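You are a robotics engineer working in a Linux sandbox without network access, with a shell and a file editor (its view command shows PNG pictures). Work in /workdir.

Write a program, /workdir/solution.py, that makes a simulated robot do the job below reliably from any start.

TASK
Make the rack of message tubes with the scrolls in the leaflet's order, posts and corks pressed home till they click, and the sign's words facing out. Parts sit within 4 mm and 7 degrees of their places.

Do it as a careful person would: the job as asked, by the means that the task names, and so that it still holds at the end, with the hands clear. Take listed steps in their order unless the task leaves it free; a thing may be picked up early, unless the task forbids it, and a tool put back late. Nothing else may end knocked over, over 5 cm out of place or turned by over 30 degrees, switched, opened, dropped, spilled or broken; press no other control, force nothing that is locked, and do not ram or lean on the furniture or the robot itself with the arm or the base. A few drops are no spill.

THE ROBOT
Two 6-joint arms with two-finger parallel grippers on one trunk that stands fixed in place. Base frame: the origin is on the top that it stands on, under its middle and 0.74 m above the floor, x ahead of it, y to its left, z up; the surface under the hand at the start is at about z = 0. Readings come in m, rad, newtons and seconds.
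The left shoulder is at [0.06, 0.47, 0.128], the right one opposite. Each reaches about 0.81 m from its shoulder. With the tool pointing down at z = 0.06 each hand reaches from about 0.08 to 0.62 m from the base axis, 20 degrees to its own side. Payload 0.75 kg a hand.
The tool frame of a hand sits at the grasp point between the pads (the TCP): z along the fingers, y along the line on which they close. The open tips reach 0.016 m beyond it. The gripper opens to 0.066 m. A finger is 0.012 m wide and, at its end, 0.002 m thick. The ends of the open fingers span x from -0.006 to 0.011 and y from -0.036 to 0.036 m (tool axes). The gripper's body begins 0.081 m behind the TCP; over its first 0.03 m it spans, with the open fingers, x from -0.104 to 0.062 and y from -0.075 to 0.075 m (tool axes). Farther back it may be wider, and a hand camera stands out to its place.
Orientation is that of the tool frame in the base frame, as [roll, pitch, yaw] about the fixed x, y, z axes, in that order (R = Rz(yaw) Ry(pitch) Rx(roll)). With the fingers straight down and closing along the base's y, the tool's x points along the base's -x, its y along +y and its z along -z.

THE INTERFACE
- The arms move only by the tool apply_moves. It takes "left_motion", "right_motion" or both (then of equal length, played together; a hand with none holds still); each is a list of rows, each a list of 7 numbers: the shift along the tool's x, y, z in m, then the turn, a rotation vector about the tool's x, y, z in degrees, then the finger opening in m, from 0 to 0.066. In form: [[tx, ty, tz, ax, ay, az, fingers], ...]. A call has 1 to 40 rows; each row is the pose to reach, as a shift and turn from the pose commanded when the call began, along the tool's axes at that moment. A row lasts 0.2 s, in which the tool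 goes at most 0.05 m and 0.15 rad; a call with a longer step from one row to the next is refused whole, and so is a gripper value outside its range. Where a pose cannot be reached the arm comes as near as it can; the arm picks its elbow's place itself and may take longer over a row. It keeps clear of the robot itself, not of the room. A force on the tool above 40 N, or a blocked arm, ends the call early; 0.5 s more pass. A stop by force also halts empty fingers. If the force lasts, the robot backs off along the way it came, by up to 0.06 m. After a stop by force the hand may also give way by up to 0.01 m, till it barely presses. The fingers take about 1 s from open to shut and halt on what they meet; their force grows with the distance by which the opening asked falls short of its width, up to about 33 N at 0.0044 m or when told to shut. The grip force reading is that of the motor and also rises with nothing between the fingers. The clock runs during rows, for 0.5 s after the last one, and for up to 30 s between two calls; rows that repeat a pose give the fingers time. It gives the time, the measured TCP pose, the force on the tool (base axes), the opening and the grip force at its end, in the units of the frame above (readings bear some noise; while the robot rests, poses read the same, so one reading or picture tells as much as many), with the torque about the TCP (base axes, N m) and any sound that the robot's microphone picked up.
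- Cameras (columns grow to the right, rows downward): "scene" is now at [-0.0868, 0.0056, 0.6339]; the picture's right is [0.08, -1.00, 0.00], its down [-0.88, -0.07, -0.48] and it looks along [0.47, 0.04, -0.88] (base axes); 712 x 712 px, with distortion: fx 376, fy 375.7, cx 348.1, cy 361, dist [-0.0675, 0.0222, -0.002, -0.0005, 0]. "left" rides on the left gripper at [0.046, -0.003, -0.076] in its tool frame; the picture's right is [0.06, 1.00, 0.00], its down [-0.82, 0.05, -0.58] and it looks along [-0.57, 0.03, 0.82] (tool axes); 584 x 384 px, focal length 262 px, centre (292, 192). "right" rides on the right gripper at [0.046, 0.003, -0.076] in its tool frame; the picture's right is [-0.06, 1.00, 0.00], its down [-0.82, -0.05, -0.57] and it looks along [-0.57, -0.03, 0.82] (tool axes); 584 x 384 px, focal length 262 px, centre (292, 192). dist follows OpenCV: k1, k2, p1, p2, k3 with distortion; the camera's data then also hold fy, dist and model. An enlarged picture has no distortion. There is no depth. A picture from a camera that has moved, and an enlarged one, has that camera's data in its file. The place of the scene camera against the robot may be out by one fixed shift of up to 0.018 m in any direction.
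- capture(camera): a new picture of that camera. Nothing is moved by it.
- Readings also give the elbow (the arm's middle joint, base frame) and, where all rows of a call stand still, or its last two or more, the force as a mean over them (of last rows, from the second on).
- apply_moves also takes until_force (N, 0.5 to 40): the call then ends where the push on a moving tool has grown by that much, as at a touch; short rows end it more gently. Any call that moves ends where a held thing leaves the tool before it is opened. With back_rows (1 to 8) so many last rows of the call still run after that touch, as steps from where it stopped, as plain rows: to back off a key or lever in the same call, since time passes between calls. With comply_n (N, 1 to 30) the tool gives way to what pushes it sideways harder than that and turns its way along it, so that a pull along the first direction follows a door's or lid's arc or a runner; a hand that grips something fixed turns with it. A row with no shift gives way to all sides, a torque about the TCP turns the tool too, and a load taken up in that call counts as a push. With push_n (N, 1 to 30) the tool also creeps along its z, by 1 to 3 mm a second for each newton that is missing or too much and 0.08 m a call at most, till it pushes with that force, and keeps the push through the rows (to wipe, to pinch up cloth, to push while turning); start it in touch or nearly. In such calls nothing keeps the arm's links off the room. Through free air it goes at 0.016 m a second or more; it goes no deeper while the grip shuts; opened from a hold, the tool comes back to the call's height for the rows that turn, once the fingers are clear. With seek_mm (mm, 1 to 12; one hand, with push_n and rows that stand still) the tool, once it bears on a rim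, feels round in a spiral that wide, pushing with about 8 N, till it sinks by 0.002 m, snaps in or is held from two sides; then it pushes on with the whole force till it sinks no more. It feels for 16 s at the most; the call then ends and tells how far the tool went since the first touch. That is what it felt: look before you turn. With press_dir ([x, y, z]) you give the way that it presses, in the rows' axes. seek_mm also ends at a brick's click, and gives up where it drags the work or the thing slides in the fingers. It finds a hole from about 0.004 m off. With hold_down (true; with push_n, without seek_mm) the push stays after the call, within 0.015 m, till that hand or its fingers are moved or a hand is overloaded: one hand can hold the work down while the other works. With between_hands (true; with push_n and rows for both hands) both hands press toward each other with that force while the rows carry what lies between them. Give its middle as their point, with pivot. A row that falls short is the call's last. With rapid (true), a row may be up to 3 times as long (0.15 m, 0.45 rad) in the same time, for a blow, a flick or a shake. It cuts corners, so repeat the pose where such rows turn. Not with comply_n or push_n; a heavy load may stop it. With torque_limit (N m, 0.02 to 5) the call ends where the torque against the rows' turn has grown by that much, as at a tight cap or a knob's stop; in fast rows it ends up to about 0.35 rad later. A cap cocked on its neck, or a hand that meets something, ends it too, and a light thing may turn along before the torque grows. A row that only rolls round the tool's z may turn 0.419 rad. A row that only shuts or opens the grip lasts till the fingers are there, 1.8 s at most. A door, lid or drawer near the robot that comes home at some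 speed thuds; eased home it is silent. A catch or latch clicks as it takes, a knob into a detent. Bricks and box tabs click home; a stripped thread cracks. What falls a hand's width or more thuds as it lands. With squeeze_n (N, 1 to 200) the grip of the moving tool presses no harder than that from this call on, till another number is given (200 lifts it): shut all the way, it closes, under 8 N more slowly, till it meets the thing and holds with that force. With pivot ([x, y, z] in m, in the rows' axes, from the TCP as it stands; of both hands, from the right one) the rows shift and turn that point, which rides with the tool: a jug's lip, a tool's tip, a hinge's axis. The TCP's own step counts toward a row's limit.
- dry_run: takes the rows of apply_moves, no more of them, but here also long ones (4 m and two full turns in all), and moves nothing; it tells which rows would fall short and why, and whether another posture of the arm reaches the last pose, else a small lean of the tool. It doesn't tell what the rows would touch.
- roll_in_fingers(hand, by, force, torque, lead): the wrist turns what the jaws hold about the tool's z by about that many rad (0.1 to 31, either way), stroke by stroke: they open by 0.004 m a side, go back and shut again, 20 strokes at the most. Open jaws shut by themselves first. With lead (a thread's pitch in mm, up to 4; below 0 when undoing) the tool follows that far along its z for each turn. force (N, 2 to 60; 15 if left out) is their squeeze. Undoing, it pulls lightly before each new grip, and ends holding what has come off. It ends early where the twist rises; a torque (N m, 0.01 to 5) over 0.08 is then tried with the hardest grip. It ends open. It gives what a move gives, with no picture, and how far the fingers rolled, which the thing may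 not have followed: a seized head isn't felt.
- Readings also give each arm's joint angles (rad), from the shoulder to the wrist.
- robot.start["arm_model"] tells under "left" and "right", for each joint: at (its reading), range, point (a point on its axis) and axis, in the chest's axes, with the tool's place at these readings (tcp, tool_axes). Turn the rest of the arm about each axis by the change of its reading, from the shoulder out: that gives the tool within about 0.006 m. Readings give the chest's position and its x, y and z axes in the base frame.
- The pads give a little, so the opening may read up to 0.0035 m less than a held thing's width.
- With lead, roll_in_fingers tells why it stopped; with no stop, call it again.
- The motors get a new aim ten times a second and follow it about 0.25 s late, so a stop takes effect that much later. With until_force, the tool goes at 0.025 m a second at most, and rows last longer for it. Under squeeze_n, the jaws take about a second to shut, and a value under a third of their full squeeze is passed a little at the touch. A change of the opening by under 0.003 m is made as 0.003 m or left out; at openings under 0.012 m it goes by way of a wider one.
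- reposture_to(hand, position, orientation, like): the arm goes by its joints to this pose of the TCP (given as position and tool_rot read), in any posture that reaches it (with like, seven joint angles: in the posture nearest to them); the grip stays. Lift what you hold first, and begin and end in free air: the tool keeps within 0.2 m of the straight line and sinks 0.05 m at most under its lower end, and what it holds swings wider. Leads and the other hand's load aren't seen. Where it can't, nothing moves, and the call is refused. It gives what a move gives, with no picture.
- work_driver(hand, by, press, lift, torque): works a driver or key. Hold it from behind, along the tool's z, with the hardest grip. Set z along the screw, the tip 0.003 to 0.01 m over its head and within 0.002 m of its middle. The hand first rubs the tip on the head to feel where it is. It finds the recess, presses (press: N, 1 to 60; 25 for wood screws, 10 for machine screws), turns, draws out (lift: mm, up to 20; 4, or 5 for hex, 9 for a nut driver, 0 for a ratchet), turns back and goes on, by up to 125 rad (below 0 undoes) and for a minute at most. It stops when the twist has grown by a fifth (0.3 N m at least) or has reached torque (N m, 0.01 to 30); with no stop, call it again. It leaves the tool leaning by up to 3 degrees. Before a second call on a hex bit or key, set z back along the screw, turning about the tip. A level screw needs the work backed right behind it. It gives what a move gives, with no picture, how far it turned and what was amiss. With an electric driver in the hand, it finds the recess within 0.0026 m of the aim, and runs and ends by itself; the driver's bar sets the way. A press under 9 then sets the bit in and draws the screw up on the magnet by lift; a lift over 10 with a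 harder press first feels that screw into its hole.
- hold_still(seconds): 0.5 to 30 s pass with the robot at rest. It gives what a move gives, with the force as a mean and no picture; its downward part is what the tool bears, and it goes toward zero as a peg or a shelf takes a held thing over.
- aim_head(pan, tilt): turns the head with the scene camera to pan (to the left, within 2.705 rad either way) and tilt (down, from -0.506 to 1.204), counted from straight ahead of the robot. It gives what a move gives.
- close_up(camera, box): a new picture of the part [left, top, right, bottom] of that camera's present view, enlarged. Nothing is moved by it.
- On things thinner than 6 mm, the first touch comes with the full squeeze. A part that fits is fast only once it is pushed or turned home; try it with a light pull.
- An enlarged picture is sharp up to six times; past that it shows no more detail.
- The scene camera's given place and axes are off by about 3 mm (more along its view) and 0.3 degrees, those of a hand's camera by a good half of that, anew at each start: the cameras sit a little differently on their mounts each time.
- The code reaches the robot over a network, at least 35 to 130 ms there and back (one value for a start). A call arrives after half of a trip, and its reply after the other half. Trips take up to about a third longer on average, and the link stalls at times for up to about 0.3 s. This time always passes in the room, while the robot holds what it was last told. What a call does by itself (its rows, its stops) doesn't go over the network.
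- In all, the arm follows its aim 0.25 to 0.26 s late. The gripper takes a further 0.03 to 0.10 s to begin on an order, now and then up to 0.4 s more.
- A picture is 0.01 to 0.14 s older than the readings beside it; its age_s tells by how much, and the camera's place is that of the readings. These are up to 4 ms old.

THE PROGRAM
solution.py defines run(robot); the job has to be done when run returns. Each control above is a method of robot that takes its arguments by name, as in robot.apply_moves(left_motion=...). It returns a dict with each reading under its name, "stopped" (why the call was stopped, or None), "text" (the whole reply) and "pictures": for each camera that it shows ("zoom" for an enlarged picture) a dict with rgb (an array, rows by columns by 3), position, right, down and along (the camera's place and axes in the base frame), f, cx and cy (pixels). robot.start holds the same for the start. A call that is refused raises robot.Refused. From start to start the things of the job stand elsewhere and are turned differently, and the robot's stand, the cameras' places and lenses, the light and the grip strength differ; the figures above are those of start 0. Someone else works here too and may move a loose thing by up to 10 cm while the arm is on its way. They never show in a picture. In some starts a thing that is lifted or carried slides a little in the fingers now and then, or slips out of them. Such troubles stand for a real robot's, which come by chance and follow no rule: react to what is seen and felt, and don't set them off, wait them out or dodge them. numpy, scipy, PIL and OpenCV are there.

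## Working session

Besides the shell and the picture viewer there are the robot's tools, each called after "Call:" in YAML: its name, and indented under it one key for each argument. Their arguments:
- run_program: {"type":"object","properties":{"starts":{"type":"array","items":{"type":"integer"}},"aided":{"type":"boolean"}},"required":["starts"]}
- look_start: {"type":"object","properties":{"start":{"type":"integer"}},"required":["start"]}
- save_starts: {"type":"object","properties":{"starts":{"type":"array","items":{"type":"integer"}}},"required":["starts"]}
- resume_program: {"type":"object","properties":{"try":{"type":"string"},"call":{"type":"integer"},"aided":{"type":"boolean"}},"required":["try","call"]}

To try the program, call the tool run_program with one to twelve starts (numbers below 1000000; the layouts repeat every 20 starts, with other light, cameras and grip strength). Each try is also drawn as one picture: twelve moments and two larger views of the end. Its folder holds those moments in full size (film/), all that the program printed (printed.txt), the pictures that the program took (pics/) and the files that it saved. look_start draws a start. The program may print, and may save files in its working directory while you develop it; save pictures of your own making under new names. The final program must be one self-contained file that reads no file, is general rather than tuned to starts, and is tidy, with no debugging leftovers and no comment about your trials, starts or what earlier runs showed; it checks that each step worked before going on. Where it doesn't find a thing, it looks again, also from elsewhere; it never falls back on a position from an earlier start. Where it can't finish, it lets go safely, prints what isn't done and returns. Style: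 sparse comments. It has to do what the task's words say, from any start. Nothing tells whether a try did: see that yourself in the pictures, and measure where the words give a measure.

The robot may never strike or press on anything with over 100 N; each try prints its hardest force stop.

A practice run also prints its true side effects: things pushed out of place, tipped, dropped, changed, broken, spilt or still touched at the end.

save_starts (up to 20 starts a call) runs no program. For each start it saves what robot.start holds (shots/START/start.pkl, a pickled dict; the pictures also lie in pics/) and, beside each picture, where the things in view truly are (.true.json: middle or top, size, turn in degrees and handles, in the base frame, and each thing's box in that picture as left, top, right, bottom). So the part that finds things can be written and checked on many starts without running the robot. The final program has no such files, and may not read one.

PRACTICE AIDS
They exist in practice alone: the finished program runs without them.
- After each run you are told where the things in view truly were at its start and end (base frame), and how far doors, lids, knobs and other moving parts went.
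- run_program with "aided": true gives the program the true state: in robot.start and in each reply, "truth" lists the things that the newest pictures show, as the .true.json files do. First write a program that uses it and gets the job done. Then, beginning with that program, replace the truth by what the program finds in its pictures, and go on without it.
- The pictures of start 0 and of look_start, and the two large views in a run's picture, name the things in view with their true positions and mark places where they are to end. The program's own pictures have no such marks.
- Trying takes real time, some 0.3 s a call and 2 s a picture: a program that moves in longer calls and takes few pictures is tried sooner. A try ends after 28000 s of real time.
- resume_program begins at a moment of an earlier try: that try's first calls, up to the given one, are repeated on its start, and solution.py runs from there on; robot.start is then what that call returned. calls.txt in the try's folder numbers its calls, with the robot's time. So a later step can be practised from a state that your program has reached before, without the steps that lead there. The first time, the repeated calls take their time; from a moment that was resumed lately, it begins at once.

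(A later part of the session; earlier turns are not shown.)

```bash
cd /workdir && cat src/d_find.py
```

```text
# ---------------------------------------------------------------- finding things

WHITE = ('tube', 'post')
MAT_TONE, TABLE_TONE = (-0.7, 0.3), (0.3, 0)
PLATE_STAND, HOLE_FLOOR, LEAFLET_LEAN = 0.008, 0.003, 0.535
# A cork may lie on its cap's rim alone, or aslant with its plug down too.
CORK_SLANT = 31 * DEG
# A long part that has fallen may lie with one end up on a block, or on top of it.
PROPPED_SLANTS, BLOCK_TOP = DEG * np.array([12, 22, 32, 42]), 0.019
LEAST_SCORE, TRUSTED_SCORE, SURE_SCORE = 0.5, 0.92, 1.05
# Glass shows weaker edges and colour than the other parts.
GLASS_SHARE = 0.78


def ramp(value, low, high):
    return np.clip((value - low) / (high - low), 0, 1)


def tones(view):
    """The picture's warmth and greenness, with the camera's cast taken out by those of the mat and the table."""
    if view.tones is None:
        c, g = (cv2.GaussianBlur(a, (0, 0), 1.2) for a in (view.warmth, view.green))
        lit = (view.free > 0.5) & (view.grey > np.log(45)) & (view.image.max(2) < 248)
        mat = lit & (view.teal > 0.9)
        cold, teal = (np.median(a[mat]) if mat.sum() > 500 else usual for a, usual in ((c, -0.75), (g, 0.3)))
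        wood = lit & (c > cold + 0.85)
        warm = np.median(c[wood]) if wood.sum() > 3000 else cold + 1.12
        view.tones = np.dstack([(c - warm) / (warm - cold) + TABLE_TONE[0], g - teal + MAT_TONE[1]]).astype('f4')
    return view.tones


def likeness(view, kind, hue=None):
    """How much each pixel has the colour of such a thing, from 0 to 1."""
    c, g = np.moveaxis(tones(view), 2, 0)
    glare = 0.14 * ramp(view.image[..., 0], 225, 252) + 0.04 * ramp(view.image[..., 1], 235, 252)
    if kind == 'tube':
        like = ramp(c, -0.58, -0.48) * ramp(c + glare, 0.25, 0.17) * ramp(g, 0.3, 0.22) * ramp(view.grey, 3.9, 4.3)
    elif kind == 'post':
        like = ramp(c, -0.3, -0.2) * ramp(c + glare, 0.23, 0.16) * ramp(view.grey, 4.2, 4.7)
    elif kind == 'cork':
        like = ramp(c, 0.33, 0.43) * ramp(g, 0.16, 0.08) * ramp(g, -0.25, -0.15)
    elif kind == 'sign':
        like = ramp(g, -0.15, -0.3) * ramp(c, -0.1, 0.05)
    elif kind == 'scroll':
        leeway = max(0.45, norm(np.subtract(hue, [MAT_TONE, TABLE_TONE]), axis=1).min())
        like = ramp(np.hypot(c - hue[0], g - hue[1]) / leeway, 0.66, 0.36)
        # The closing bridges the white band round it.
        like = cv2.morphologyEx(like, cv2.MORPH_CLOSE, cv2.getStructuringElement(cv2.MORPH_ELLIPSE, (11, 11)))
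    else:
        like = ramp(c, 0.0, 0.2) * ramp(g, -0.3, -0.15)
    return (like * view.free).astype('f4')


def resting(kind, propped):
    """The ways in which a thing can rest, as turns and the height of its middle over the floor."""
    thing = Thing(kind, np.eye(4))
    half = thing.length / 2
    if kind in ROUND:
        ways, slants = [(np.eye(3), half)], [(0, thing.radius)]
        if propped:
            ways, slants = [], [(s, thing.radius * np.cos(s) + half * np.sin(s)) for s in PROPPED_SLANTS]
            slants.append((0, thing.radius + BLOCK_TOP))
        elif kind == 'cork':
            ways.append((turn(0, np.pi), half))
            slants.append((CORK_SLANT, thing.radius - 0.0005))
        return ways + [(turn(2, a * DEG) @ turn(1, np.pi / 2 - s), h) for a in range(0, 360, 15) for s, h in slants]
    yaws = [turn(2, a * DEG) for a in range(-90, 90, 6)]
    return [(R, half + stand) for R in yaws for stand in ((PLATE_STAND, 0) if kind == 'plate' else (0,))]


def probes(view, thing, R, middles):
    """Pixels on and just beside a thing for each place of its middle."""
    if thing.kind not in ROUND:
        (hx, hy), h = thing.solids[0][0], thing.length / 2
        on = lattice([-0.8 * hx, 0.8 * hx], np.linspace(-0.92, 0.92, 7) * hy, [h] if hx > 0.01 else [0, 0.7 * h])
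        off = np.vstack([lattice([hx + 0.005], np.linspace(-0.9, 0.9, 5) * hy, [h + 0.003]),
                         lattice([-hx - 0.005], np.linspace(-0.9, 0.9, 5) * hy, [-h - 0.005]),
                         lattice([-0.5 * hx, 0.5 * hx], [-hy - 0.009, hy + 0.009], [0])])
        return (view.project(middles[:, None] + P @ R.T) for P in (on, off))
    rays = unit(middles - view.eye)[:, None]
    axis = R[:, 2]
    side = unit(np.cross(rays, axis + 1e-4))
    ahead = np.cross(side, rays)
    half, ways = thing.length / 2, np.array([[-1], [1]])
    low, high = {'post': (-0.025, 0.015), 'cork': (-0.002, 0.0105)}.get(thing.kind, (-half, half))
    spine = middles[:, None] + np.linspace(low, high, 6 if thing.kind != 'cork' else 2)[:, None] * axis
    cap = thing.radius * abs(rays @ axis)[..., None] * ahead
    ends = np.concatenate([spine[:, :1] - 0.6 * cap, spine[:, -1:] + 0.6 * cap], 1)
    on = [spine + k * thing.radius * side for k in (-0.65, 0, 0.65)] + [ends]
    off = [spine + k * (thing.radius + 0.004) * side for k in (-1, 1)]
    beyond = middles[:, None] + ways * (half * axis + cap + 0.004 * ahead)
    off += [beyond + k * thing.radius * side for k in (-0.4, 0.4)]
    return (view.project(np.concatenate(P, 1)) for P in (on, off))


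def colour_score(views, thing, R, middles):
    """How much more of the thing's colour lies within its outline than around it."""
    total, weight = 0, 1e-6
    for view in views:
        like, clear = view.likeness
        on, off = probes(view, thing, R, middles)
        seen = view.sample(clear, on).mean(1)
        inside = view.sample(like, on).mean(1) / (seen + 1e-6)
        around = view.sample(like, off).mean(1) / np.maximum(view.sample(clear, off).mean(1), 0.5)
        w = seen ** 2 * (1 if view is views[0] else np.clip(0.2 / norm(middles - view.eye, axis=1), 0, 0.8) ** 2)
        total, weight = total + w * (inside - 0.7 * around), weight + w
    return total / np.maximum(weight, 0.3)


def map_likeness(view, kind, hue, known):
    """Keeps the likeness with the view, leaving out the known things that are of such a colour."""
    clear = view.free.copy()
    similar = WHITE if kind in WHITE else ('scroll', 'sign') if kind == 'scroll' else set(SOLIDS) - set(WHITE)
    for thing in known:
        if thing.kind == 'leaflet' or thing.kind in similar:
            view.blot(clear, carry(thing.pose, thing.corners()))
    view.likeness = likeness(view, kind, hue) * clear, clear


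def guesses(views, kind, hue, area, count, props):
    """Groups of rival poses of rest, within the area (two corners), whose outline holds the thing's colour.

    With props, which are footprints, they are poses that rest on one of those.
    """
    thing, view = Thing(kind, np.eye(4), hue), views[0]
    like = view.likeness[0]
    xy = lattice(*(np.arange(lo, hi, 0.003 if kind in ROUND else 0.004) for lo, hi in zip(*area)))
    outside = (abs(xy) - MAT_HALF).max(1)
    size = int(2.2 * min(thing.radius, 0.007) * view.f / norm(np.r_[xy.mean(0), 0] - view.eye)) + 1
    near = cv2.blur(like, (size, size))
    found = []
    for R, height in resting(kind, bool(props)):
        middles = np.c_[xy, floor_at(xy) + height]
        upright = abs(R[2, 2]) > 0.9
        if kind in ROUND and upright:
            middles = middles[(outside < 0) | (outside > 0.6 * thing.radius)]
        spot = R @ [0.8 * thing.radius * (kind == 'plate'), 0, (0.012 - height) * (kind == 'tube' and upright)]
        middles = middles[view.sample(near, view.project(middles + spot)) > 0.3]
        if props and len(middles):
            spine = middles[:, None] + np.outer(np.linspace(0, thing.length / 2, 6), R[:, 2])
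            middles = middles[abs(distances(props, spine).min(1) - thing.radius) < 0.004]
        if len(middles):
            middles = middles[np.argsort(-colour_score(views[:1], thing, R, middles))[:count * (60 if upright else 12)]]
            found += [(score, R, m) for score, m in zip(colour_score(views, thing, R, middles), middles) if score > 0.2]
    if not found:
        return
    _, turns, middles = (np.array(a) for a in zip(*sorted(found, key=lambda f: -f[0])))
    axes = turns[:, :, 2 if kind in ROUND else 1]
    sight = unit(middles - view.eye)
    most = 6 if props else {'cork': 11, 'tube': 4, 'post': 3, 'scroll': 3}.get(kind, 1)
    left = np.ones(len(middles), bool)
    while left.any():
        lead = left.argmax()
        apart = np.cross(middles - middles[lead], sight[lead])
        lengthwise = unit(np.cross(axes[lead], sight[lead]))
        sideways = norm(apart - np.outer(apart @ lengthwise, lengthwise), axis=1)
        group = left & (sideways < 0.014) & (norm(apart, axis=1) < max(0.018, 0.45 * thing.length))
        left &= ~group
        poses = []
        while group.any() and len(poses) < most:
            i = group.argmax()
            turned = (abs(axes @ axes[i]) < 0.85) | (abs(abs(axes[:, 2]) - abs(axes[i, 2])) > 0.1)
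            group &= turned | (norm((middles - middles[i]) * [1, 1, 4], axis=1) > 0.025)
            poses.append(frame(middles[i], turns[i]) @ frame([0, 0, -thing.length / 2]))
        flip = {'base': frame(R=turn(2, np.pi)), 'post': FLIPS['post'], 'cork': FLIPS['cork']}.get(kind)
        poses += [pose @ flip for pose in poses if flip is not None and not 0.1 < pose[2, 2] < 0.9]
        yield [Thing(kind, pose, hue) for pose in poses]


def in_block(kind, hue, known):
    """Such things as they would stand in the holes of their block."""
    return [Thing(kind, block.pose @ frame([x, y, HOLE_FLOOR]), hue)
            for block in known if block.kind == kind + ' block' for x, y, _ in HOLES[block.kind]]


def visible_edges(view, thing, others):
    edges = thing.contour(view.eye)
    world = placed(thing.pose, edges)
    keep = view.sees(world[:, :3]) & (world[:, 2] > floor_at(world) - 0.002)
    near = [t for t in others if t is not thing and (t.kind, thing.kind) != ('tube', 'scroll')
            and norm(np.cross(t.middle - view.eye, unit(thing.middle - view.eye))) < 0.2]
    return edges[keep & ~hidden_by(near, view.eye, world[:, :3])], len(edges)


def search_edges(thing, views, others, prior, reach):
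    """The nudge that lays most of the thing's edges on steps in colour (cross-entropy search)."""
    tables = []
    for view in views:
        edges = placed(thing.pose, visible_edges(view, thing, others)[0])
        score, s, uv, n = view.profiles(edges, reach * view.f / norm(thing.middle - view.eye))
        slope = ((view.project(edges[:, None, :3] + 1e-4 * np.eye(3)) - uv[:, None]) * n[:, None]).sum(2) / 1e-4
        J = np.c_[slope, np.cross(edges[:, :3] - thing.middle, slope)] / (s[1] - s[0])
        tables.append((view, (score / (score + 0.12)).astype('f4'), J))
    random = np.random.default_rng(0)
    mean = np.zeros(6)
    spread = inv(prior + weights([0.6 * reach] * 3, [0.6 * reach / norm(thing.corners().std(0))] * 3))
    for _ in range(5):
        X = random.multivariate_normal(mean, spread, 500)
        X[0] = mean
        gain = -0.5 * ((X @ prior) * X).sum(1)
        for view, score, J in tables:
            if len(J):
                where = np.dstack(np.broadcast_arrays(X @ J.T + score.shape[1] // 2, np.arange(len(J))))
                gain += 0.7 * view.sample(score, where).sum(1)
        best = X[np.argsort(-gain)[:12]]
        mean, spread = best[0], np.cov(best.T) + 0.05 * spread
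    return mean


def fit(thing, views, others, prior, reach):
    """Moves the thing by up to the reach, till its edges lie on those in the pictures."""
    centre = frame([0, 0, thing.length / 2])
    start = thing.pose @ centre
    if thing.kind in ROUND:
        prior = prior + 1e6 * np.outer(*[np.r_[0, 0, 0, thing.pose[:3, 2]]] * 2)
    x = search_edges(thing, views, others, prior, reach)
    thing.pose = nudged(start, x) @ inv(centre)

    def misfit(x):
        pose = nudged(start, x)
        return np.concatenate([((v.project(carry(pose, P)) - q) * n).sum(1) for v, P, q, n in found])

    for reach in (0.0012, 0.0007):
        found = []
        for view in views:
            edges, _ = visible_edges(view, thing, others)
            pixels = max(1.5, reach * view.f / norm(thing.middle - view.eye))
            strength, q, n = view.find_edges(placed(thing.pose, edges), pixels)
            ok = strength > 0.04
            weight = ramp(strength[ok, None], -0.1, 0.2) / pixels
            found.append((view, edges[ok, :3] - centre[:3, 3], q[ok], n[ok] * weight))
        x, _ = solve(misfit, prior * 3, 0.45, x, 3)
        thing.pose = nudged(start, x) @ inv(centre)


def support(thing, views, others):
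    """The share of the thing's edges that the pictures bear out."""
    total = count = 0
    for view in views:
        edges, whole = visible_edges(view, thing, others)
        edges = placed(thing.pose, edges)
        near = max(0.8, 0.0004 * view.f / norm(thing.middle - view.eye))
        strength, q, n = view.find_edges(edges, 2.5 * near)
        miss = ((view.project(edges[:, :3]) - q) * n).sum(1)
        total += (ramp(strength, 0.03, 0.15) * np.exp(-0.5 * (miss / near) ** 2)).sum()
        count += len(edges) + 0.1 * (whole - len(edges))
    return total / max(count, 1)


def enough(thing, level):
    return level * (GLASS_SHARE if thing.kind == 'tube' else 1)


def refit(thing, views, others, prior, reach):
    """Fits the thing and gives its support. Depth is unsure, so a part that comes out under the floor is raised."""
    fit(thing, views, others, prior, reach)
    borne_out, corners = support(thing, views, others), carry(thing.pose, thing.corners())
    if thing.kind in ROUND:
        thing.pose = lifted(thing.pose, max(0, floor_at(corners).min() - 0.0015 - corners[:, 2].min()))
    return borne_out


def refit_ends(thing, views, others, prior, reach):
    """Like refit, but turns a part end for end once all its pictures so far speak for that."""
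    if thing.kind not in UNLIKE_ENDS or thing.kind == 'post' and thing.standing and not thing.bearer:
        return refit(thing, views, others, prior, reach)
    rival = Thing(thing.kind, thing.pose @ FLIPS[thing.kind])
    own, other = (refit(t, views, [t for t in others if t is not thing], prior, reach) for t in (thing, rival))
    thing.surety = min(thing.surety, 0.1) + own - other
    if thing.surety < 0:
        thing.pose, thing.surety = rival.pose, -thing.surety
    return max(own, other)


def prior_about(thing, pivot, shifts, turns):
    """How freely the thing may shift along, and turn about, the axes of the pivot frame."""
    A = np.kron(np.eye(2), pivot[:3, :3].T)
    A[:3, 3:] = pivot[:3, :3].T @ np.cross(np.eye(3), pivot[:3, 3] - thing.middle).T
    return A.T @ weights(shifts, turns) @ A


def rest_prior(thing):
    """How freely a thing that rests on the table or the mat may differ from a guess."""
    if thing.kind not in ROUND or abs(thing.pose[2, 2]) > 0.9:
        return weights([0.01, 0.01, 0.004 if thing.kind == 'plate' else 0.0007], [0.005, 0.005, 0.3])
    if thing.propped:
        foot = min(thing.at(), thing.at(z=thing.length), key=lambda p: p[2])
        return prior_about(thing, frame(foot), [0.01, 0.01, 0.002], [0.2] * 3)
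    off_mat = (abs(carry(thing.pose, thing.corners())[:, :2]) - MAT_HALF).max(1)
    if off_mat.min() < 0.012 and off_mat.max() > -0.012:
        return weights([0.01, 0.01, 0.005], [0.2] * 3)
    tipping = np.r_[0, 0, 0, unit(np.cross(UP, thing.pose[:3, 2]))] / 0.005
    return weights([0.01, 0.01, 0.0007], [0.3] * 3) + np.outer(tipping, tipping)


def witnesses(thing, views):
    """The first view, and the two others that show the thing best."""
    corners = carry(thing.pose, thing.corners())
    worth = [view.sees(corners).mean() ** 3 / norm(thing.middle - view.eye) for view in views[1:]]
    return views[:1] + [views[1 + i] for i in np.argsort(worth)[::-1][:2] if worth[i] > 1]


def appraise(thing, views, known):
    """Fits a guess and tells how well it is borne out in edges and colour."""
    views = witnesses(thing, views)
    reach = 0.008 if thing.kind in ROUND else 0.014
    fit(thing, views[:1], known, rest_prior(thing), reach)
    if len(views) > 1:
        fit(thing, views, known, rest_prior(thing), 0.005)
    thing.colour = colour_score(views, thing, thing.pose[:3, :3], thing.middle[None])[0]
    thing.edge = support(thing, views, known)
    steep = abs(thing.pose[2, 2])
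    unlikely = 0.2 * (steep > 0.9 and abs(lowest(thing) - floor_at(thing.middle)) > 0.006) + 0.06 * (0.1 < steep < 0.9)
    unlikely += 0.04 * (thing.kind == 'cork' and not thing.standing)
    return thing.edge + 0.5 * thing.colour - unlikely * (thing.kind in ROUND)


def overlap(view, a, b):
    """The share of the smaller outline that two things have in common."""
    hulls = [cv2.convexHull(view.project(carry(t.pose, t.corners())).astype('f4')) for t in (a, b)]
    return cv2.intersectConvexConvex(*hulls)[0] / min(cv2.contourArea(h) for h in hulls)


def clash(view, a, b):
    sunk = distances(b.footprints(), carry(a.pose, a.corners())).min() < -0.003
    if b.kind not in ROUND and a.kind in ROUND:
        return sunk and not a.standing or a.kind == 'cork' and overlap(view, a, b) > 0.8
    return sunk or overlap(view, a, b) > (0.75 if a.kind == b.kind else 0.9)


def unrivalled(view, things):
    """The things that don't clash with a better one, best first."""
    kept = []
    for thing in sorted(things, key=lambda t: -t.score):
        if not any(clash(view, thing, other) for other in kept):
            kept.append(thing)
    return kept


def sift(groups, spare, views, count, known, found):
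    """Adds the guesses that are borne out to what is found; gives up after some spare groups."""
    for group in groups:
        group = [t for t in group if not any(overlap(views[0], t, other) > 0.8 for other in found)]
        for thing in group:
            thing.score = appraise(thing, views, known)
        good = [t for t in group if t.score > LEAST_SCORE and not any(clash(views[0], t, other) for other in known)]
        found = unrivalled(views[0], found + good)
        spare -= bool(group) and (len(found) >= count or not good)
        if spare < 0 or len(found) >= count and found[count - 1].score > SURE_SCORE:
            break
    return found


def find(views, kind, count, area, known, hue=None):
    """The best borne out things of a kind beside the known ones, so many at the most."""
    for view in views:
        map_likeness(view, kind, hue, known)
    housed = [t for t in in_block(kind, hue, known) if (area[0] < t.at()[:2]).all() and (t.at()[:2] < area[1]).all()
              and colour_score(views, t, t.pose[:3, :3], t.middle[None])[0] > 0.15]
    groups = itertools.chain([housed], guesses(views, kind, hue, area, count, []))
    found = sift(groups, 2 + bool(housed), views, count, known, [])
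    sure = [t for t in found if t.score > enough(t, SURE_SCORE)]
    if kind in LONG and len(sure) < count:
        props = [row for t in known if t.kind != 'leaflet' for row in t.footprints()]
        found += sift(guesses(views, kind, hue, area, count, props), 1, views, count, known, sure)
    return unrivalled(views[0], found)[:count]


def find_leaflet(view):
    """The leaflet leans back behind the mat, and is the only thing there that is full of print."""
    (_, half), _, height = SOLIDS['leaflet'][0]
    ys, zs = np.arange(-0.7, 0.7, 0.002), np.arange(0.4 * height, height, 0.002)
    sheet = carry(frame([MAT_HALF[0] + 0.03, 0, 0], turn(1, LEAFLET_LEAN)), lattice([0], ys, zs))
    grey = view.sample(view.grey, view.project(sheet)).reshape(len(ys), len(zs))
    ink = ramp(cv2.morphologyEx(grey, cv2.MORPH_BLACKHAT, np.ones((7, 7))), 0.1, 0.3).mean(1)
    y = ys[np.convolve(ramp(ink, 0.02, 0.08), np.hanning(int(half / 0.001) + 20) ** 0.2, 'same').argmax()]
    tries = [Thing('leaflet', frame([MAT_HALF[0] + dx, y + dy, 0], turn(1, LEAFLET_LEAN)))
             for dx, dy in lattice([0.025, 0.05], [-0.03, -0.01, 0.01])]
    scores = [refit(t, [view], [], weights([0.02, 0.02, 0.002], [0.003, 0.02, 0.03]), 0.02) for t in tries]
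    return [tries[np.argmax(scores)]] if max(scores) > 0.3 else []
```

```bash
cd /workdir && cat src/h_hands.py; (nohup sh -c 'for d in runs/070_start* runs/067_start* runs/066_start* runs/058_start* runs/057_start*; do python3 dev/tubeset.py $d; done' > dev/tubeset.log 2>&1 &)
```

```text
# ---------------------------------------------------------------- handling

SQUEEZE = {'post': 200, 'tube': 22, 'cork': 200, 'scroll': 10, 'plate': 200, 'sign': 200}


def rise(site, arm):
    """Lifts the hand straight up till it clears the parts."""
    hover = site.space(arm.held).hover(arm.pose, lowest(arm.held) if arm.held else 1.0)
    steps = lifted(arm.pose, np.linspace(0.01, hover[2, 3] - arm.pose[2, 3], 12))
    within = arm.joints_for(steps)[:, 2] > 0.4
    arm.line(steps[max(within.sum() - 1, 0)])


def come_over(site, arm, tool):
    low = lowest(arm.held, tool @ arm.held.seat) if arm.held else 1.0
    joints = arm.joints_for(site.space(arm.held).hover(tool, low))
    site.travel(arm, joints + lead(joints, -0.5 * SHOULDER))


def tool_for(site, arm, thing, pose, hold, care=1.0):
    cost, tools = site.space(thing).rate([arm], thing, pose, hold[None], care)
    if not np.isfinite(cost).all():
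        raise NoRoom('no room for the %s hand with the %s' % (arm.side, thing.kind))
    return tools[0, 0]


def alike(kind, pose, near):
    """Of the poses that look like this one, the one turned most like the near one."""
    R = near[:3, :3].T @ pose[:3, :3]
    spin = np.arctan2(R[0, 1] - R[1, 0], R[0, 0] + R[1, 1])
    return pose @ frame(R=turn(2, spin if kind in ROUND else np.pi * round(spin / np.pi)))


def see_hold(site, arm, *also):
    """Measures how the thing sits in the fingers, as it may have slid; gives the views."""
    thing = arm.held
    views = site.watch(thing, *also)
    open_views = [views[0].unmasked()] + views[1:]
    pads = arm.pose @ frame([PAD_X, 0, GRIP_POINT[thing.kind][1]])
    best = refit(thing, open_views, [], prior_about(thing, pads, [0.001, 0.0015, 0.001], [0.01, 0.015, 0.01]), 0.004)
    firm = pose = thing.pose

    def slide(fitting):
        prior = prior_about(thing, pads, [0.005, 0.001, 0.005], [0.015, 0.15, 0.015])
        return fitting(thing, open_views, [], prior, 0.012)

    for pitch in (0, -0.4, 0.4, -0.8, 0.8):
        thing.pose = pads @ frame(R=turn(1, pitch)) @ inv(pads) @ firm
        slid = slide(refit)
        if slid > best + (0.15 if pitch else 0.06):
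            best, pose = slid, thing.pose
        if best > enough(thing, 0.5):
            break
    thing.pose = pose
    # A tube's ends look alike to the hand's camera.
    telling = thing.kind != 'tube' or views[-1].sees(carry(pose, thing.corners())).mean() > 0.25
    if thing.kind in UNLIKE_ENDS and telling and slide(refit_ends) and thing.pose[:3, 2] @ pose[:3, 2] < 0:
        raise NoRoom('the %s is held the wrong way round' % thing.kind)
    thing.pose = pose
    return views


def see_thing(site, arm, thing):
    """A close look at a thing that is to be gripped; it may turn out to rest in another way."""
    views = site.watch(thing) if thing.kind in ROUND and not thing.bearer else [arm.look(site.things)]
    if thing.bearer:
        prior = prior_about(thing, thing.pose, [0.002, 0.002, 0.001], [0.06, 0.06, 0.01])
        borne_out = refit(thing, views, site.things, prior, 0.007)
    else:
        borne_out = refit_ends(thing, views if thing.propped else views[:1], site.things, rest_prior(thing), 0.007)
    if len(views) > 1 and (thing.propped or borne_out < enough(thing, 0.6)):
        others = [t for t in site.things + site.stands if t is not thing]
        for rival in find(views, thing.kind, 1, thing.middle[:2] + [[-0.025], [0.025]], others, thing.hue):
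            if rival.edge > max(enough(thing, 0.5), support(thing, views, others) + 0.08):
                thing.pose, borne_out = rival.pose, rival.edge
    if borne_out < enough(thing, 0.5 if thing.doubtful else 0.4):
        if thing.bearer is not site.base:
            site.forget(thing)
        raise Setback('the %s is not where it was' % thing.kind)
    thing.doubtful = False


def pick(site, arm, thing, hold):
    """Takes hold of the thing, unless a close look calls for another plan."""
    about = np.array([PAD_X, 0, GRIP_POINT[thing.kind][1]])
    tool = tool_for(site, arm, thing, thing.pose, hold)
    top, expected = carry(thing.pose, thing.corners())[:, 2].max(), thing.pose
    arm.opening = OPENING[thing.kind]
    come_over(site, arm, tool)
    arm.line(lifted(tool, top + 0.035 - tool[2, 3]))
    if thing.bearer is not site.base:
        see_thing(site, arm, thing)
    if expected[:3, 2] @ thing.pose[:3, 2] < 0.9 or norm(expected[:3, 3] - thing.at()) > 0.015:
        raise NoRoom('the %s lies otherwise than it seemed' % thing.kind)
    tool = tool_for(site, arm, thing, thing.pose, hold)
    ends = carry(inv(thing.pose) @ tool @ hold, np.outer([0, thing.length], UP))
    swing = thing.pose[:3, :2] @ max(ends[:, :2], key=norm)
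    arm.opening += 0.02 * norm(swing) / thing.length
    arm.line(lifted(tool, top + 0.024 - tool[2, 3]))
    arm.line(lifted(tool, 0.002), 0.008)
    if arm.sink(tool, about, 8.0) > 0.003:
        raise Setback('the fingers met something above the %s' % thing.kind)
    arm.grip(0, squeeze_n=SQUEEZE[thing.kind])
    if not -0.0045 < arm.width - 2 * thing.radius < 0.002:
        raise Setback('the fingers missed the %s' % thing.kind)
    arm.held = thing
    thing.rest_on(arm, tool @ hold)
    up_to_pads = frame(UP * carry(inv(hold), about[None])[0])
    grip = thing.seat @ up_to_pads
    pitch = Rotation.from_matrix(grip[:3, :3] @ hold[:3, :3].T).as_rotvec()[1]
    thing.seat = frame(grip[:3, 3] * [1, 0, 1], turn(1, pitch) @ hold[:3, :3]) @ inv(up_to_pads)
    # Gripped askew, the part's far end may have swung under something.
    if norm(swing) > 0.005:
        arm.line(frame(0.003 * UP - swing) @ arm.pose)


def bring(site, arm, pose, gap, care=1.0, also=()):
    """Carries the held thing to the gap above the pose, anew if it has turned in the fingers; gives two views of it."""
    thing = arm.held
    for _ in range(3):
        tool, axis = tool_for(site, arm, thing, pose, thing.seat, care), thing.seat[:3, 2]
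        if norm(arm.error(tool, thing.seat[:3, 3]) * [1, 1, 0, 0.05, 0.05, 0.05]) > 0.012:
            if lowest(thing) < site.space(thing).clear - 0.01:
                rise(site, arm)
            come_over(site, arm, tool)
        elif lowest(thing) < lowest(thing, pose) + gap - 0.008:
            arm.line(lifted(arm.pose, lowest(thing, pose) + gap - lowest(thing)))
        arm.line(lifted(tool, gap))
        views = see_hold(site, arm, *also)
        if thing.seat[:3, 2] @ axis > 0.98:
            return views
    raise Setback('the %s keeps turning in the fingers' % thing.kind)


def holding(arm, pose):
    """The tool pose, near the present one, that has the held thing at the pose."""
    return alike(arm.held.kind, pose, arm.held.pose) @ inv(arm.held.seat)


def let_go(site, arm, bearer, pose):
    thing, arm.held = arm.held, None
    thing.rest_on(bearer, pose)
    arm.relax()
    arm.grip(OPENING[thing.kind])
    rise(site, arm)


def put_down(site, arm, pose):
    thing = arm.held
    bring(site, arm, pose, 0.022)
    tool, about = holding(arm, pose), thing.seat[:3, 3]
    arm.line(lifted(tool, 0.003), 0.008)
    arm.sink(lifted(tool, -0.004), about, 2.0)
    let_go(site, arm, None, frame([*(thing.at()[:2] - pose[:2, 3]), 0]) @ pose)


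def move(site, things, goal, care=1.0, regrip=False):
    """Gets one of the things into a hand that can take it to the goal, putting it down on the way where needed.

    With no goal it is stood at a free spot. Gives the hand, or None where there is no way.
    """
    for _ in range(8):
        _, thing, arm, hold, pose = plan(site, things, goal, care, regrip and things[0].bearer in site.arms)
        if thing is None:
            return None
        try:
            if not arm.held:
                pick(site, arm, thing, hold)
                rise(site, arm)
            things, regrip = [thing], False
            if pose is not goal:
                put_down(site, arm, pose)
            if pose is goal or goal is None and thing.standing:
                return arm
        except NoRoom:
            rise(site, arm)
    return None


def fetch(site, kind, hue, goal, care):
    """Gets such a part into a hand, after taking away its neighbours if they hem it in."""
    for _ in range(4):
        in_the_way = [t for t in site.loose(kind, hue) if norm(t.middle[:2] - goal[:2, 3]) < 0.025]
        things = [arm.held for arm in site.arms if arm.held] or in_the_way or site.loose(kind, hue)
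        if not things:
            raise Setback('no %s is to be seen' % kind)
        arm = things[0].kind == kind and move(site, things, goal, care, site.attempt > 1)
        if arm:
            return arm
        busy = [arm for arm in site.arms if arm.held]
        if busy:
            set_aside(site, busy[0])
        elif not things[0].bearer:
            if kind == 'scroll':
                things[0].pose = things[0].pose @ FLIPS[kind]
            near = [t for t in site.things if t.kind in ROUND and not t.bearer and t is not things[0]]
            near = sorted((norm(t.middle - things[0].middle), i, t) for i, t in enumerate(near))
            any(move(site, [t], None) for distance, _, t in near if distance < 0.1)
    raise Setback("the %s can't be gripped as it is needed" % kind)


def put_back(site, arm):
    if not move(site, [arm.held], None):
        set_aside(site, arm)


def set_aside(site, arm):
    """Puts what the hand holds on a free spot, turned as it is."""
    thing = arm.held
    for spot, _ in site.space(thing).spots(12):
        try:
            return put_down(site, arm, frame(spot - [*thing.middle[:2], lowest(thing)]) @ thing.pose)
        except NoRoom:
            continue
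    raise Setback('there is no place to put the %s down' % thing.kind)
```

```bash
cd /workdir && cat src/i_job.py
```

```text
# ---------------------------------------------------------------- the steps

SCROLL_DEPTH, SIGN_HALF, SIGN_LEAN, SIGN_SKEW = 0.042, SOLIDS['sign'][0][0][1], 9 * DEG, 5 * DEG
SIGN_SHOWS = SOLIDS['sign'][0][2] - SLOT_DEPTH + 0.0005
# How much it matters that the hand is upright.
CARE = {'post': 5, 'plate': 3, 'tube': 2, 'scroll': 1, 'cork': 5, 'sign': 3}
# A part that is off by more than this is gripped anew.
AMISS = {'post': 0.007, 'plate': 0.004, 'tube': 0.004, 'scroll': 0.004, 'cork': 0.007, 'sign': 0.003}


def leaning(pose, angle, height=0.0):
    """The pose tipped toward the robot, about its point at that height."""
    return pose @ frame(UP * height, turn(1, -angle)) @ frame(-UP * height)


def cornered(place, side, depth=0.0, slide=0.004, skew=SIGN_SKEW):
    """The leaning sign, skewed so that its corner on one side is at that depth, and that far from the slot's end."""
    corner = frame([0, side * SIGN_HALF, 0])
    skewed = frame([0, -side * slide, 0], turn(0, -side * skew))
    return leaning(lifted(place, SLOT_DEPTH - depth), SIGN_LEAN) @ corner @ skewed @ inv(corner)


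def approach(site, kind, y):
    """The last pose in which such a part is held."""
    if kind == 'scroll':
        return lifted(site.place('tube', y), 0.085 - SCROLL_DEPTH)
    if kind == 'sign':
        return cornered(site.place('sign'), -1)
    return site.place(kind, y)


def see_rack(site, views):
    base = site.base
    base.pose = levelled(base.pose, MAT_TOP)
    if (refit(base, views, site.things, weights([0.003, 0.003, 0.0004], [0.002, 0.002, 0.015]), 0.005) < 0.45
            and refit(base, views, site.things, weights([0.01, 0.01, 0.0004], [0.002, 0.002, 0.06]), 0.016) < 0.37):
        raise Setback('the base is not where it was')


def see_tube(site, views, y):
    """The pose of the mouth of the tube in that pocket; tubes lean a little."""
    tube = site.mounted('tube', y)
    tube.pose = site.place('tube', y)
    pivot = tube.pose @ frame([0, 0, 0.027])
    refit(tube, views, site.things, prior_about(tube, pivot, [0.0008, 0.0008, 0.0006], [0.025, 0.025, 0.01]), 0.004)
    return tube.pose @ frame([0, 0, tube.length])


def offer(site, arm, pose, gap):
    """Holds the part over its place, and measures both it and the rack."""
    views = bring(site, arm, pose, gap, CARE[arm.held.kind], [site.base])
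    see_rack(site, views)
    return views


def spiral(spread, looks, pecks):
    """For each look, the shifts at which to feel for an opening."""
    k = np.arange(looks * pecks)
    return (spread * np.sqrt(k) * [np.cos(2.4 * k), np.sin(2.4 * k)]).T.reshape(looks, pecks, 2)


def enter(arm, mouth, depth, shifts, run_up=True):
    """Pecks about the pose at which the held thing meets its opening, till it goes in by that depth."""
    foot = arm.held.seat
    mouth = alike(arm.held.kind, mouth, arm.held.pose)
    bias = np.zeros(6)
    # Pecks that stop short of the opening show where the joints come to rest.
    for gain in (0.7, 0.4) if run_up else ():
        arm.peck(lifted(nudged(mouth, -bias), 0.004) @ inv(foot), run_up)
        bias += gain * offset(arm.held.pose, mouth) * [1, 1, 0, 0, 0, 1]
    for shift in np.pad(shifts, ((0, 0), (0, 4))):
        arm.peck(lifted(nudged(mouth, shift - bias), -0.003) @ inv(foot), run_up)
        short = arm.sink(lifted(mouth, -depth) @ inv(foot), foot[:3, 3], 3.0)
        if short < 0.0015:
            return True
        if short > depth + 0.005:
            break
        bias += 0.25 * (offset(arm.held.pose, mouth) - shift) * [1, 1, 0, 0, 0, 1]
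    return False


def press(arm, about, track, forces, floor=0.0):
    """Pushes down ever harder, till the part clicks or the point that pushes has slipped under the floor."""
    for force in forces:
        if arm.robot.clicked or (arm.pose @ np.r_[about, 1])[2] < floor:
            break
        try:
            arm.bear(force, about, track)
        except Setback:
            if arm.lost:
                raise


def tamp(site, thing, y):
    """Presses on the part's top with shut fingers."""
    pokes = pokes_for(thing.kind)
    cost, tools = site.space(thing).rate(site.arms, thing, thing.pose, pokes, 8)
    if not np.isfinite(cost).any():
        raise Setback('no room to press the %s' % thing.kind)
    a, h = np.unravel_index(cost.argmin(), cost.shape)
    arm, tool, tip = site.arms[a], tools[a, h], carry(pokes[h], thing.length * UP[None])[0]
    arm.opening = OPENING[thing.kind]
    come_over(site, arm, tool)
    arm.line(lifted(tool, 0.02))
    before = thing.at(z=thing.length)
    see_thing(site, arm, thing)
    tool = frame(thing.at(z=thing.length) - before) @ tool
    arm.grip(0.001)
    arm.peck(lifted(tool, 0.001))
    arm.sink(lifted(tool, -0.010), tip, 2.0)
    if abs(arm.error(tool, tip)[2]) < 0.008:
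        press(arm, tip, arm.pose, (8, 13, 16, 19, 22, 26), site.place(thing.kind, y)[2, 3] + thing.length - 0.005)
    arm.relax()
    rise(site, arm)
    arm.grip(OPENING[thing.kind])


def snap_in(site, arm, mouth, shifts, forces):
    """Sets a post or cork on its opening and presses on it; false where it didn't find the opening."""
    site.robot.heard = ''
    try:
        if enter(arm, mouth, 0.006, shifts):
            foot, entered = arm.held.seat[:3, 3], arm.pose
            press(arm, foot, holding(arm, mouth), forces)
            # The wrist yields sideways under the push; left so, it would drag the base along.
            arm.line(lifted(entered, -arm.error(entered, foot)[2]))
        elif not site.robot.clicked:
            return False
    except Setback:
        if not site.robot.clicked:
            raise
    let_go(site, arm, site.base, mouth @ frame([0, 0, -0.007]))
    return True


def mount_post(site, arm, y):
    for shifts in spiral(0.0004, 7, 2):
        offer(site, arm, site.place('post', y), 0.028)
        if snap_in(site, arm, lifted(site.place('post', y), 0.010), shifts, (4, 9, 14, 17)):
            return
    raise Setback("the post didn't go over its stud")


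def mount_plate(site, arm, y):
    for shifts in spiral(0.0003, 5, 5):
        offer(site, arm, site.place('plate'), 0.022)
        if enter(arm, lifted(site.place('plate'), 0.010), 0.009, shifts):
            return let_go(site, arm, site.base, site.place('plate'))
    raise Setback("the plate didn't go over the pins")


def mount_tube(site, arm, y):
    through = SEAT_HEIGHT['plate'] + 0.006 - TUBE_SEAT
    for shifts in spiral(0.0005, 5, 2):
        offer(site, arm, site.place('tube', y), through + 0.016)
        if enter(arm, lifted(site.place('tube', y), through), 0.006, shifts):
            arm.line(holding(arm, lifted(site.place('tube', y), POCKET_DEPTH + 0.008)), 0.008)
            return seat_tube(site, arm, y)
    raise Setback("the tube didn't go through the plate")


def seat_tube(site, arm, y):
    """Finds the pocket for a tube that is through the plate. It is not drawn back, as it might take the plate along."""
    for shifts in spiral(0.0008, 4, 2):
        if enter(arm, lifted(site.place('tube', y), POCKET_DEPTH), POCKET_DEPTH - 0.001, shifts, run_up=False):
            break
        arm.relax()
        see_rack(site, see_hold(site, arm, site.base))
    arm.sink(lifted(arm.pose, -0.006), np.zeros(3), 2.0)
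    let_go(site, arm, site.base, site.place('tube', y))


def mount_scroll(site, arm, y):
    for shifts in spiral(0.0007, 5, 2):
        mouth = see_tube(site, offer(site, arm, approach(site, 'scroll', y), SCROLL_DEPTH + 0.025), y)
        if enter(arm, mouth, 0.006, shifts):
            deep = holding(arm, mouth @ frame([0, 0, -SCROLL_DEPTH]))
            arm.line(deep, 0.008)
            if abs(arm.error(deep, np.zeros(3))[2]) < 0.006:
                return let_go(site, arm, site.base, site.place('scroll', y))
    raise Setback("the scroll didn't go into its tube")


def mount_cork(site, arm, y):
    for shifts in spiral(0.0004, 5, 3):
        mouth = see_tube(site, offer(site, arm, site.place('cork', y), 0.035), y)
        if (inv(arm.held.seat) @ [PAD_X, 0, FINGER_TIP, 1])[2] < 0.0065:
            put_back(site, arm)
            raise Setback('the cork sat so deep in the fingers that they would have met the tube')
        if snap_in(site, arm, mouth, shifts, (4, 7)):
            return
    raise Setback("the cork didn't go into its tube")


def mount_sign(site, arm, y):
    """The hand fits beside the plate only if it leans, so the sign goes in aslant, and by one corner first."""
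    sign = arm.held

    def cost(side):
        pose = cornered(site.place('sign'), side)
        return site.space(sign).rate([arm], sign, pose, sign.seat[None], CARE['sign'])[0].item()

    # A miss turns the sign in the fingers, so each peck needs a new look.
    for shifts in spiral(0.0003, 12, 1):
        offer(site, arm, cornered(site.place('sign'), min(-1, 1, key=cost)), 0.018)
        side = min(-1, 1, key=cost)
        if enter(arm, cornered(site.place('sign'), side), SLOT_DEPTH, shifts) and seat_sign(site, arm, side):
            return
    raise Setback("the sign didn't go into its slot")


def sign_faces(view, pose):
    """How high the sign's coloured face shows near each of its ends."""
    points = carry(pose, lattice([-0.0025], [-0.036, 0.036], np.arange(-0.01, 0.045, 0.0005)))
    return view.sample(likeness(view, 'sign'), view.project(points)).reshape(2, -1).sum(1) * 0.0005


def draw_back(site, arm):
    """Draws the rack by its sign to where the base lay before the work nudged it; false if the sign isn't down."""
    sign, goal = arm.held, arm.pose
    for round_ in range(8):
        views = site.watch(site.base)
        see_rack(site, views)
        proud = max(0, sign_faces(views[-1].unmasked(), sign.pose).max() - SIGN_SHOWS)
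        way = offset(site.home, site.base.pose) * [1, 1, 0, 0, 0, 0.5]
        if proud > 0.002:
            if arm.sink(lifted(arm.pose, -proud), sign.seat[:3, 3], 4.0) > 0.002:
                break
        elif round_ < 5 and 0.0009 < norm(way * [1, 1, 0, 0, 0, 0.2]) < 0.015:
            goal = lifted(nudged(goal, way), arm.pose[2, 3] - goal[2, 3] - proud)
            arm.line(lifted(goal, -0.0015))
        else:
            return True
    return False


def seat_sign(site, arm, side):
    """Slides the corner up to the slot's end and pushes down, which turns the sign level in an eased grip."""
    sign, place = arm.held, site.place('sign')
    place = place @ frame([(inv(place) @ sign.pose)[0, 3] - (inv(place) @ cornered(place, side, 0, 0))[0, 3], 0, 0])
    slide = 0.001
    for _ in range(4):
        arm.line(holding(arm, cornered(place, side, 0.0045, slide)), 0.002)
        gap = side * (inv(place) @ (cornered(place, side, 0.0045, 0) - sign.pose))[1, 3]
        if gap < 0.0002:
            break
        slide -= gap + 0.0003
    arm.grip(0, squeeze_n=10)
    level = cornered(place, side, SLOT_DEPTH + SIGN_HALF * SIGN_SKEW + 0.0005, 0)
    short = arm.sink(holding(arm, level), sign.seat[:3, 3], 8.0)
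    arm.grip(0, squeeze_n=SQUEEZE['sign'])
    arm.relax()
    seated = arm.pose
    if short > 0.0021 or not draw_back(site, arm):
        return False
    place = levelled(arm.pose @ inv(seated), 0) @ place
    arm.grip(OPENING['sign'])
    slack = arm.opening / 2 - sign.radius
    arm.line(holding(arm, leaning(place @ frame([slack - 0.0005, 0, 0.0025]), 22 * DEG, 0.023)), 0.002)
    arm.line(arm.pose @ frame([0, 0, -0.02]), 0.005)
    let_go(site, arm, site.base, site.place('sign'))
    return True


MOUNT = {'post': mount_post, 'plate': mount_plate, 'tube': mount_tube, 'scroll': mount_scroll, 'cork': mount_cork,
         'sign': mount_sign}
RESEAT = {'tube': seat_tube, 'sign': mount_sign}


def inspect(site, part, y):
    """Whether the part is to be seen at its place, and by how much it stands proud or askew there."""
    views = site.watch(part, site.base)
    see_rack(site, views)
    part.pose = place = site.place(part.kind, y)
    if part.kind == 'sign':
        face = sign_faces(views[-1], place)
        part.pose = leaning(place @ frame([0.002, 0, min(np.ptp(face), SLOT_DEPTH) / 2]), SIGN_LEAN)
        return face.min() > 0.012, max(2 * np.ptp(face), *abs(face - SIGN_SHOWS - 0.0005))
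    play = 0.003 if part.kind == 'scroll' else 0.001
    prior = prior_about(part, place, [play, play, 0.005], [0.05, 0.05, 0.01])
    there = refit(part, views, site.things, prior, 0.008) > enough(part, 0.44)
    if part.kind == 'cork' and views[-1].sees(part.at(z=part.length)):
        cap = carry(place, lattice(*[[-0.005, 0, 0.005]] * 2, [part.length + 0.002]))
        there = views[-1].sample(likeness(views[-1], 'wood'), views[-1].project(cap)).mean() > 0.25
    return there, part.at()[2] - place[2, 3]


def install(site, kind, y, hue=None):
    """Mounts a part, and works on it till it is seen to be seated or heard to click."""
    for round_ in range(4):
        if not site.mounted(kind, y):
            MOUNT[kind](site, fetch(site, kind, hue, approach(site, kind, y), CARE[kind]), y)
        part, snaps = site.mounted(kind, y), kind in ('post', 'cork')
        if snaps and site.robot.clicked:
            break
        there, proud = inspect(site, part, y)
        if not there or proud > AMISS[kind]:
            withdraw(site)
            there, proud = inspect(site, part, y)
        if not there:
            site.forget(part)
            raise Setback('the %s has left its place' % kind)
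        if proud > AMISS[kind]:
            part.rest_on(site.base if kind == 'sign' else None, part.pose)
            _, found, arm, hold, _ = plan(site, [part], approach(site, kind, y))
            if found and kind in RESEAT:
                pick(site, arm, part, hold)
                RESEAT[kind](site, arm, y)
        elif not snaps:
            break
        elif round_ < 3:
            tamp(site, part, y)
        elif abs(proud) < 0.0015:
            print('no click was heard, but the %s looks seated' % kind)
            break
    else:
        raise Setback("the %s isn't seated" % kind)
    part.pose = site.place(kind, y)
    if kind in ('post', 'plate'):
        site.base.riders.append(part)


def clear_behind(site):
    """Brings forward the parts that the finished rack would put out of reach."""
    if site.attempt > 3:
        return
    for arm in site.arms:
        if arm.held:
            put_back(site, arm)
    for thing in site.loose('tube') + site.loose('cork'):
        others = site.loose('tube') + site.loose('cork')
        if site.space(*others, ahead=True).rate(site.arms, thing, thing.pose, holds_for(thing.kind))[0].min() > 3:
            move(site, [thing], None)


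def withdraw(site):
    """Takes the hands out of the work, with what they still hold."""
    for arm in site.arms:
        if not arm.parked:
            arm.relax(6)
            if arm.lost:
                site.forget(arm.held)
                arm.held = None
            if not arm.held and arm.opening < arm.width:
                arm.grip(min(WIDE_OPEN, arm.width + 0.008))
            rise(site, arm)
            site.park(arm)
            arm.reset()


def persist(site, action, *arguments):
    """Tries the action till it works, looking at everything anew after each setback."""
    site.mishaps = []
    for site.attempt in range(6):
        try:
            if site.attempt:
                withdraw(site)
                site.survey()
            return action(site, *arguments)
        except SETBACKS as why:
            print('setback:', why)
            site.mishaps += [arm.pose for arm in site.arms if not arm.parked]
    raise Trouble('too many setbacks')


def steps(site):
    yield Site.survey,
    yield from ((install, 'post', y) for y in STUDS)
    yield clear_behind,
    yield install, 'plate', 0.0
    yield from ((install, 'tube', y) for y in POCKETS[::-1])
    yield from ((install, 'scroll', y, hue) for y, hue in zip(POCKETS, site.hues))
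    yield from ((install, 'cork', y) for y in POCKETS)
    yield install, 'sign', 0.0


def retire(site):
    """Leaves the hands empty and clear of the work."""
    for _ in range(3):
        try:
            withdraw(site)
            for arm in site.arms:
                if arm.held:
                    set_aside(site, arm)
                    site.park(arm)
            return
        except SETBACKS as why:
            print('setback:', why)


def run(robot):
    site, to_mount = Site(robot), dict(PARTS)
    try:
        site.orient()
        for action, *arguments in steps(site):
            persist(site, action, *arguments)
            if action is install:
                to_mount[arguments[0]] -= 1
    except (Trouble, *SETBACKS) as why:
        left = ', '.join('%d x %s' % (n, kind) for kind, n in to_mount.items() if n)
        print('not done: %s; still to mount: %s' % (why, left))
    retire(site)
```

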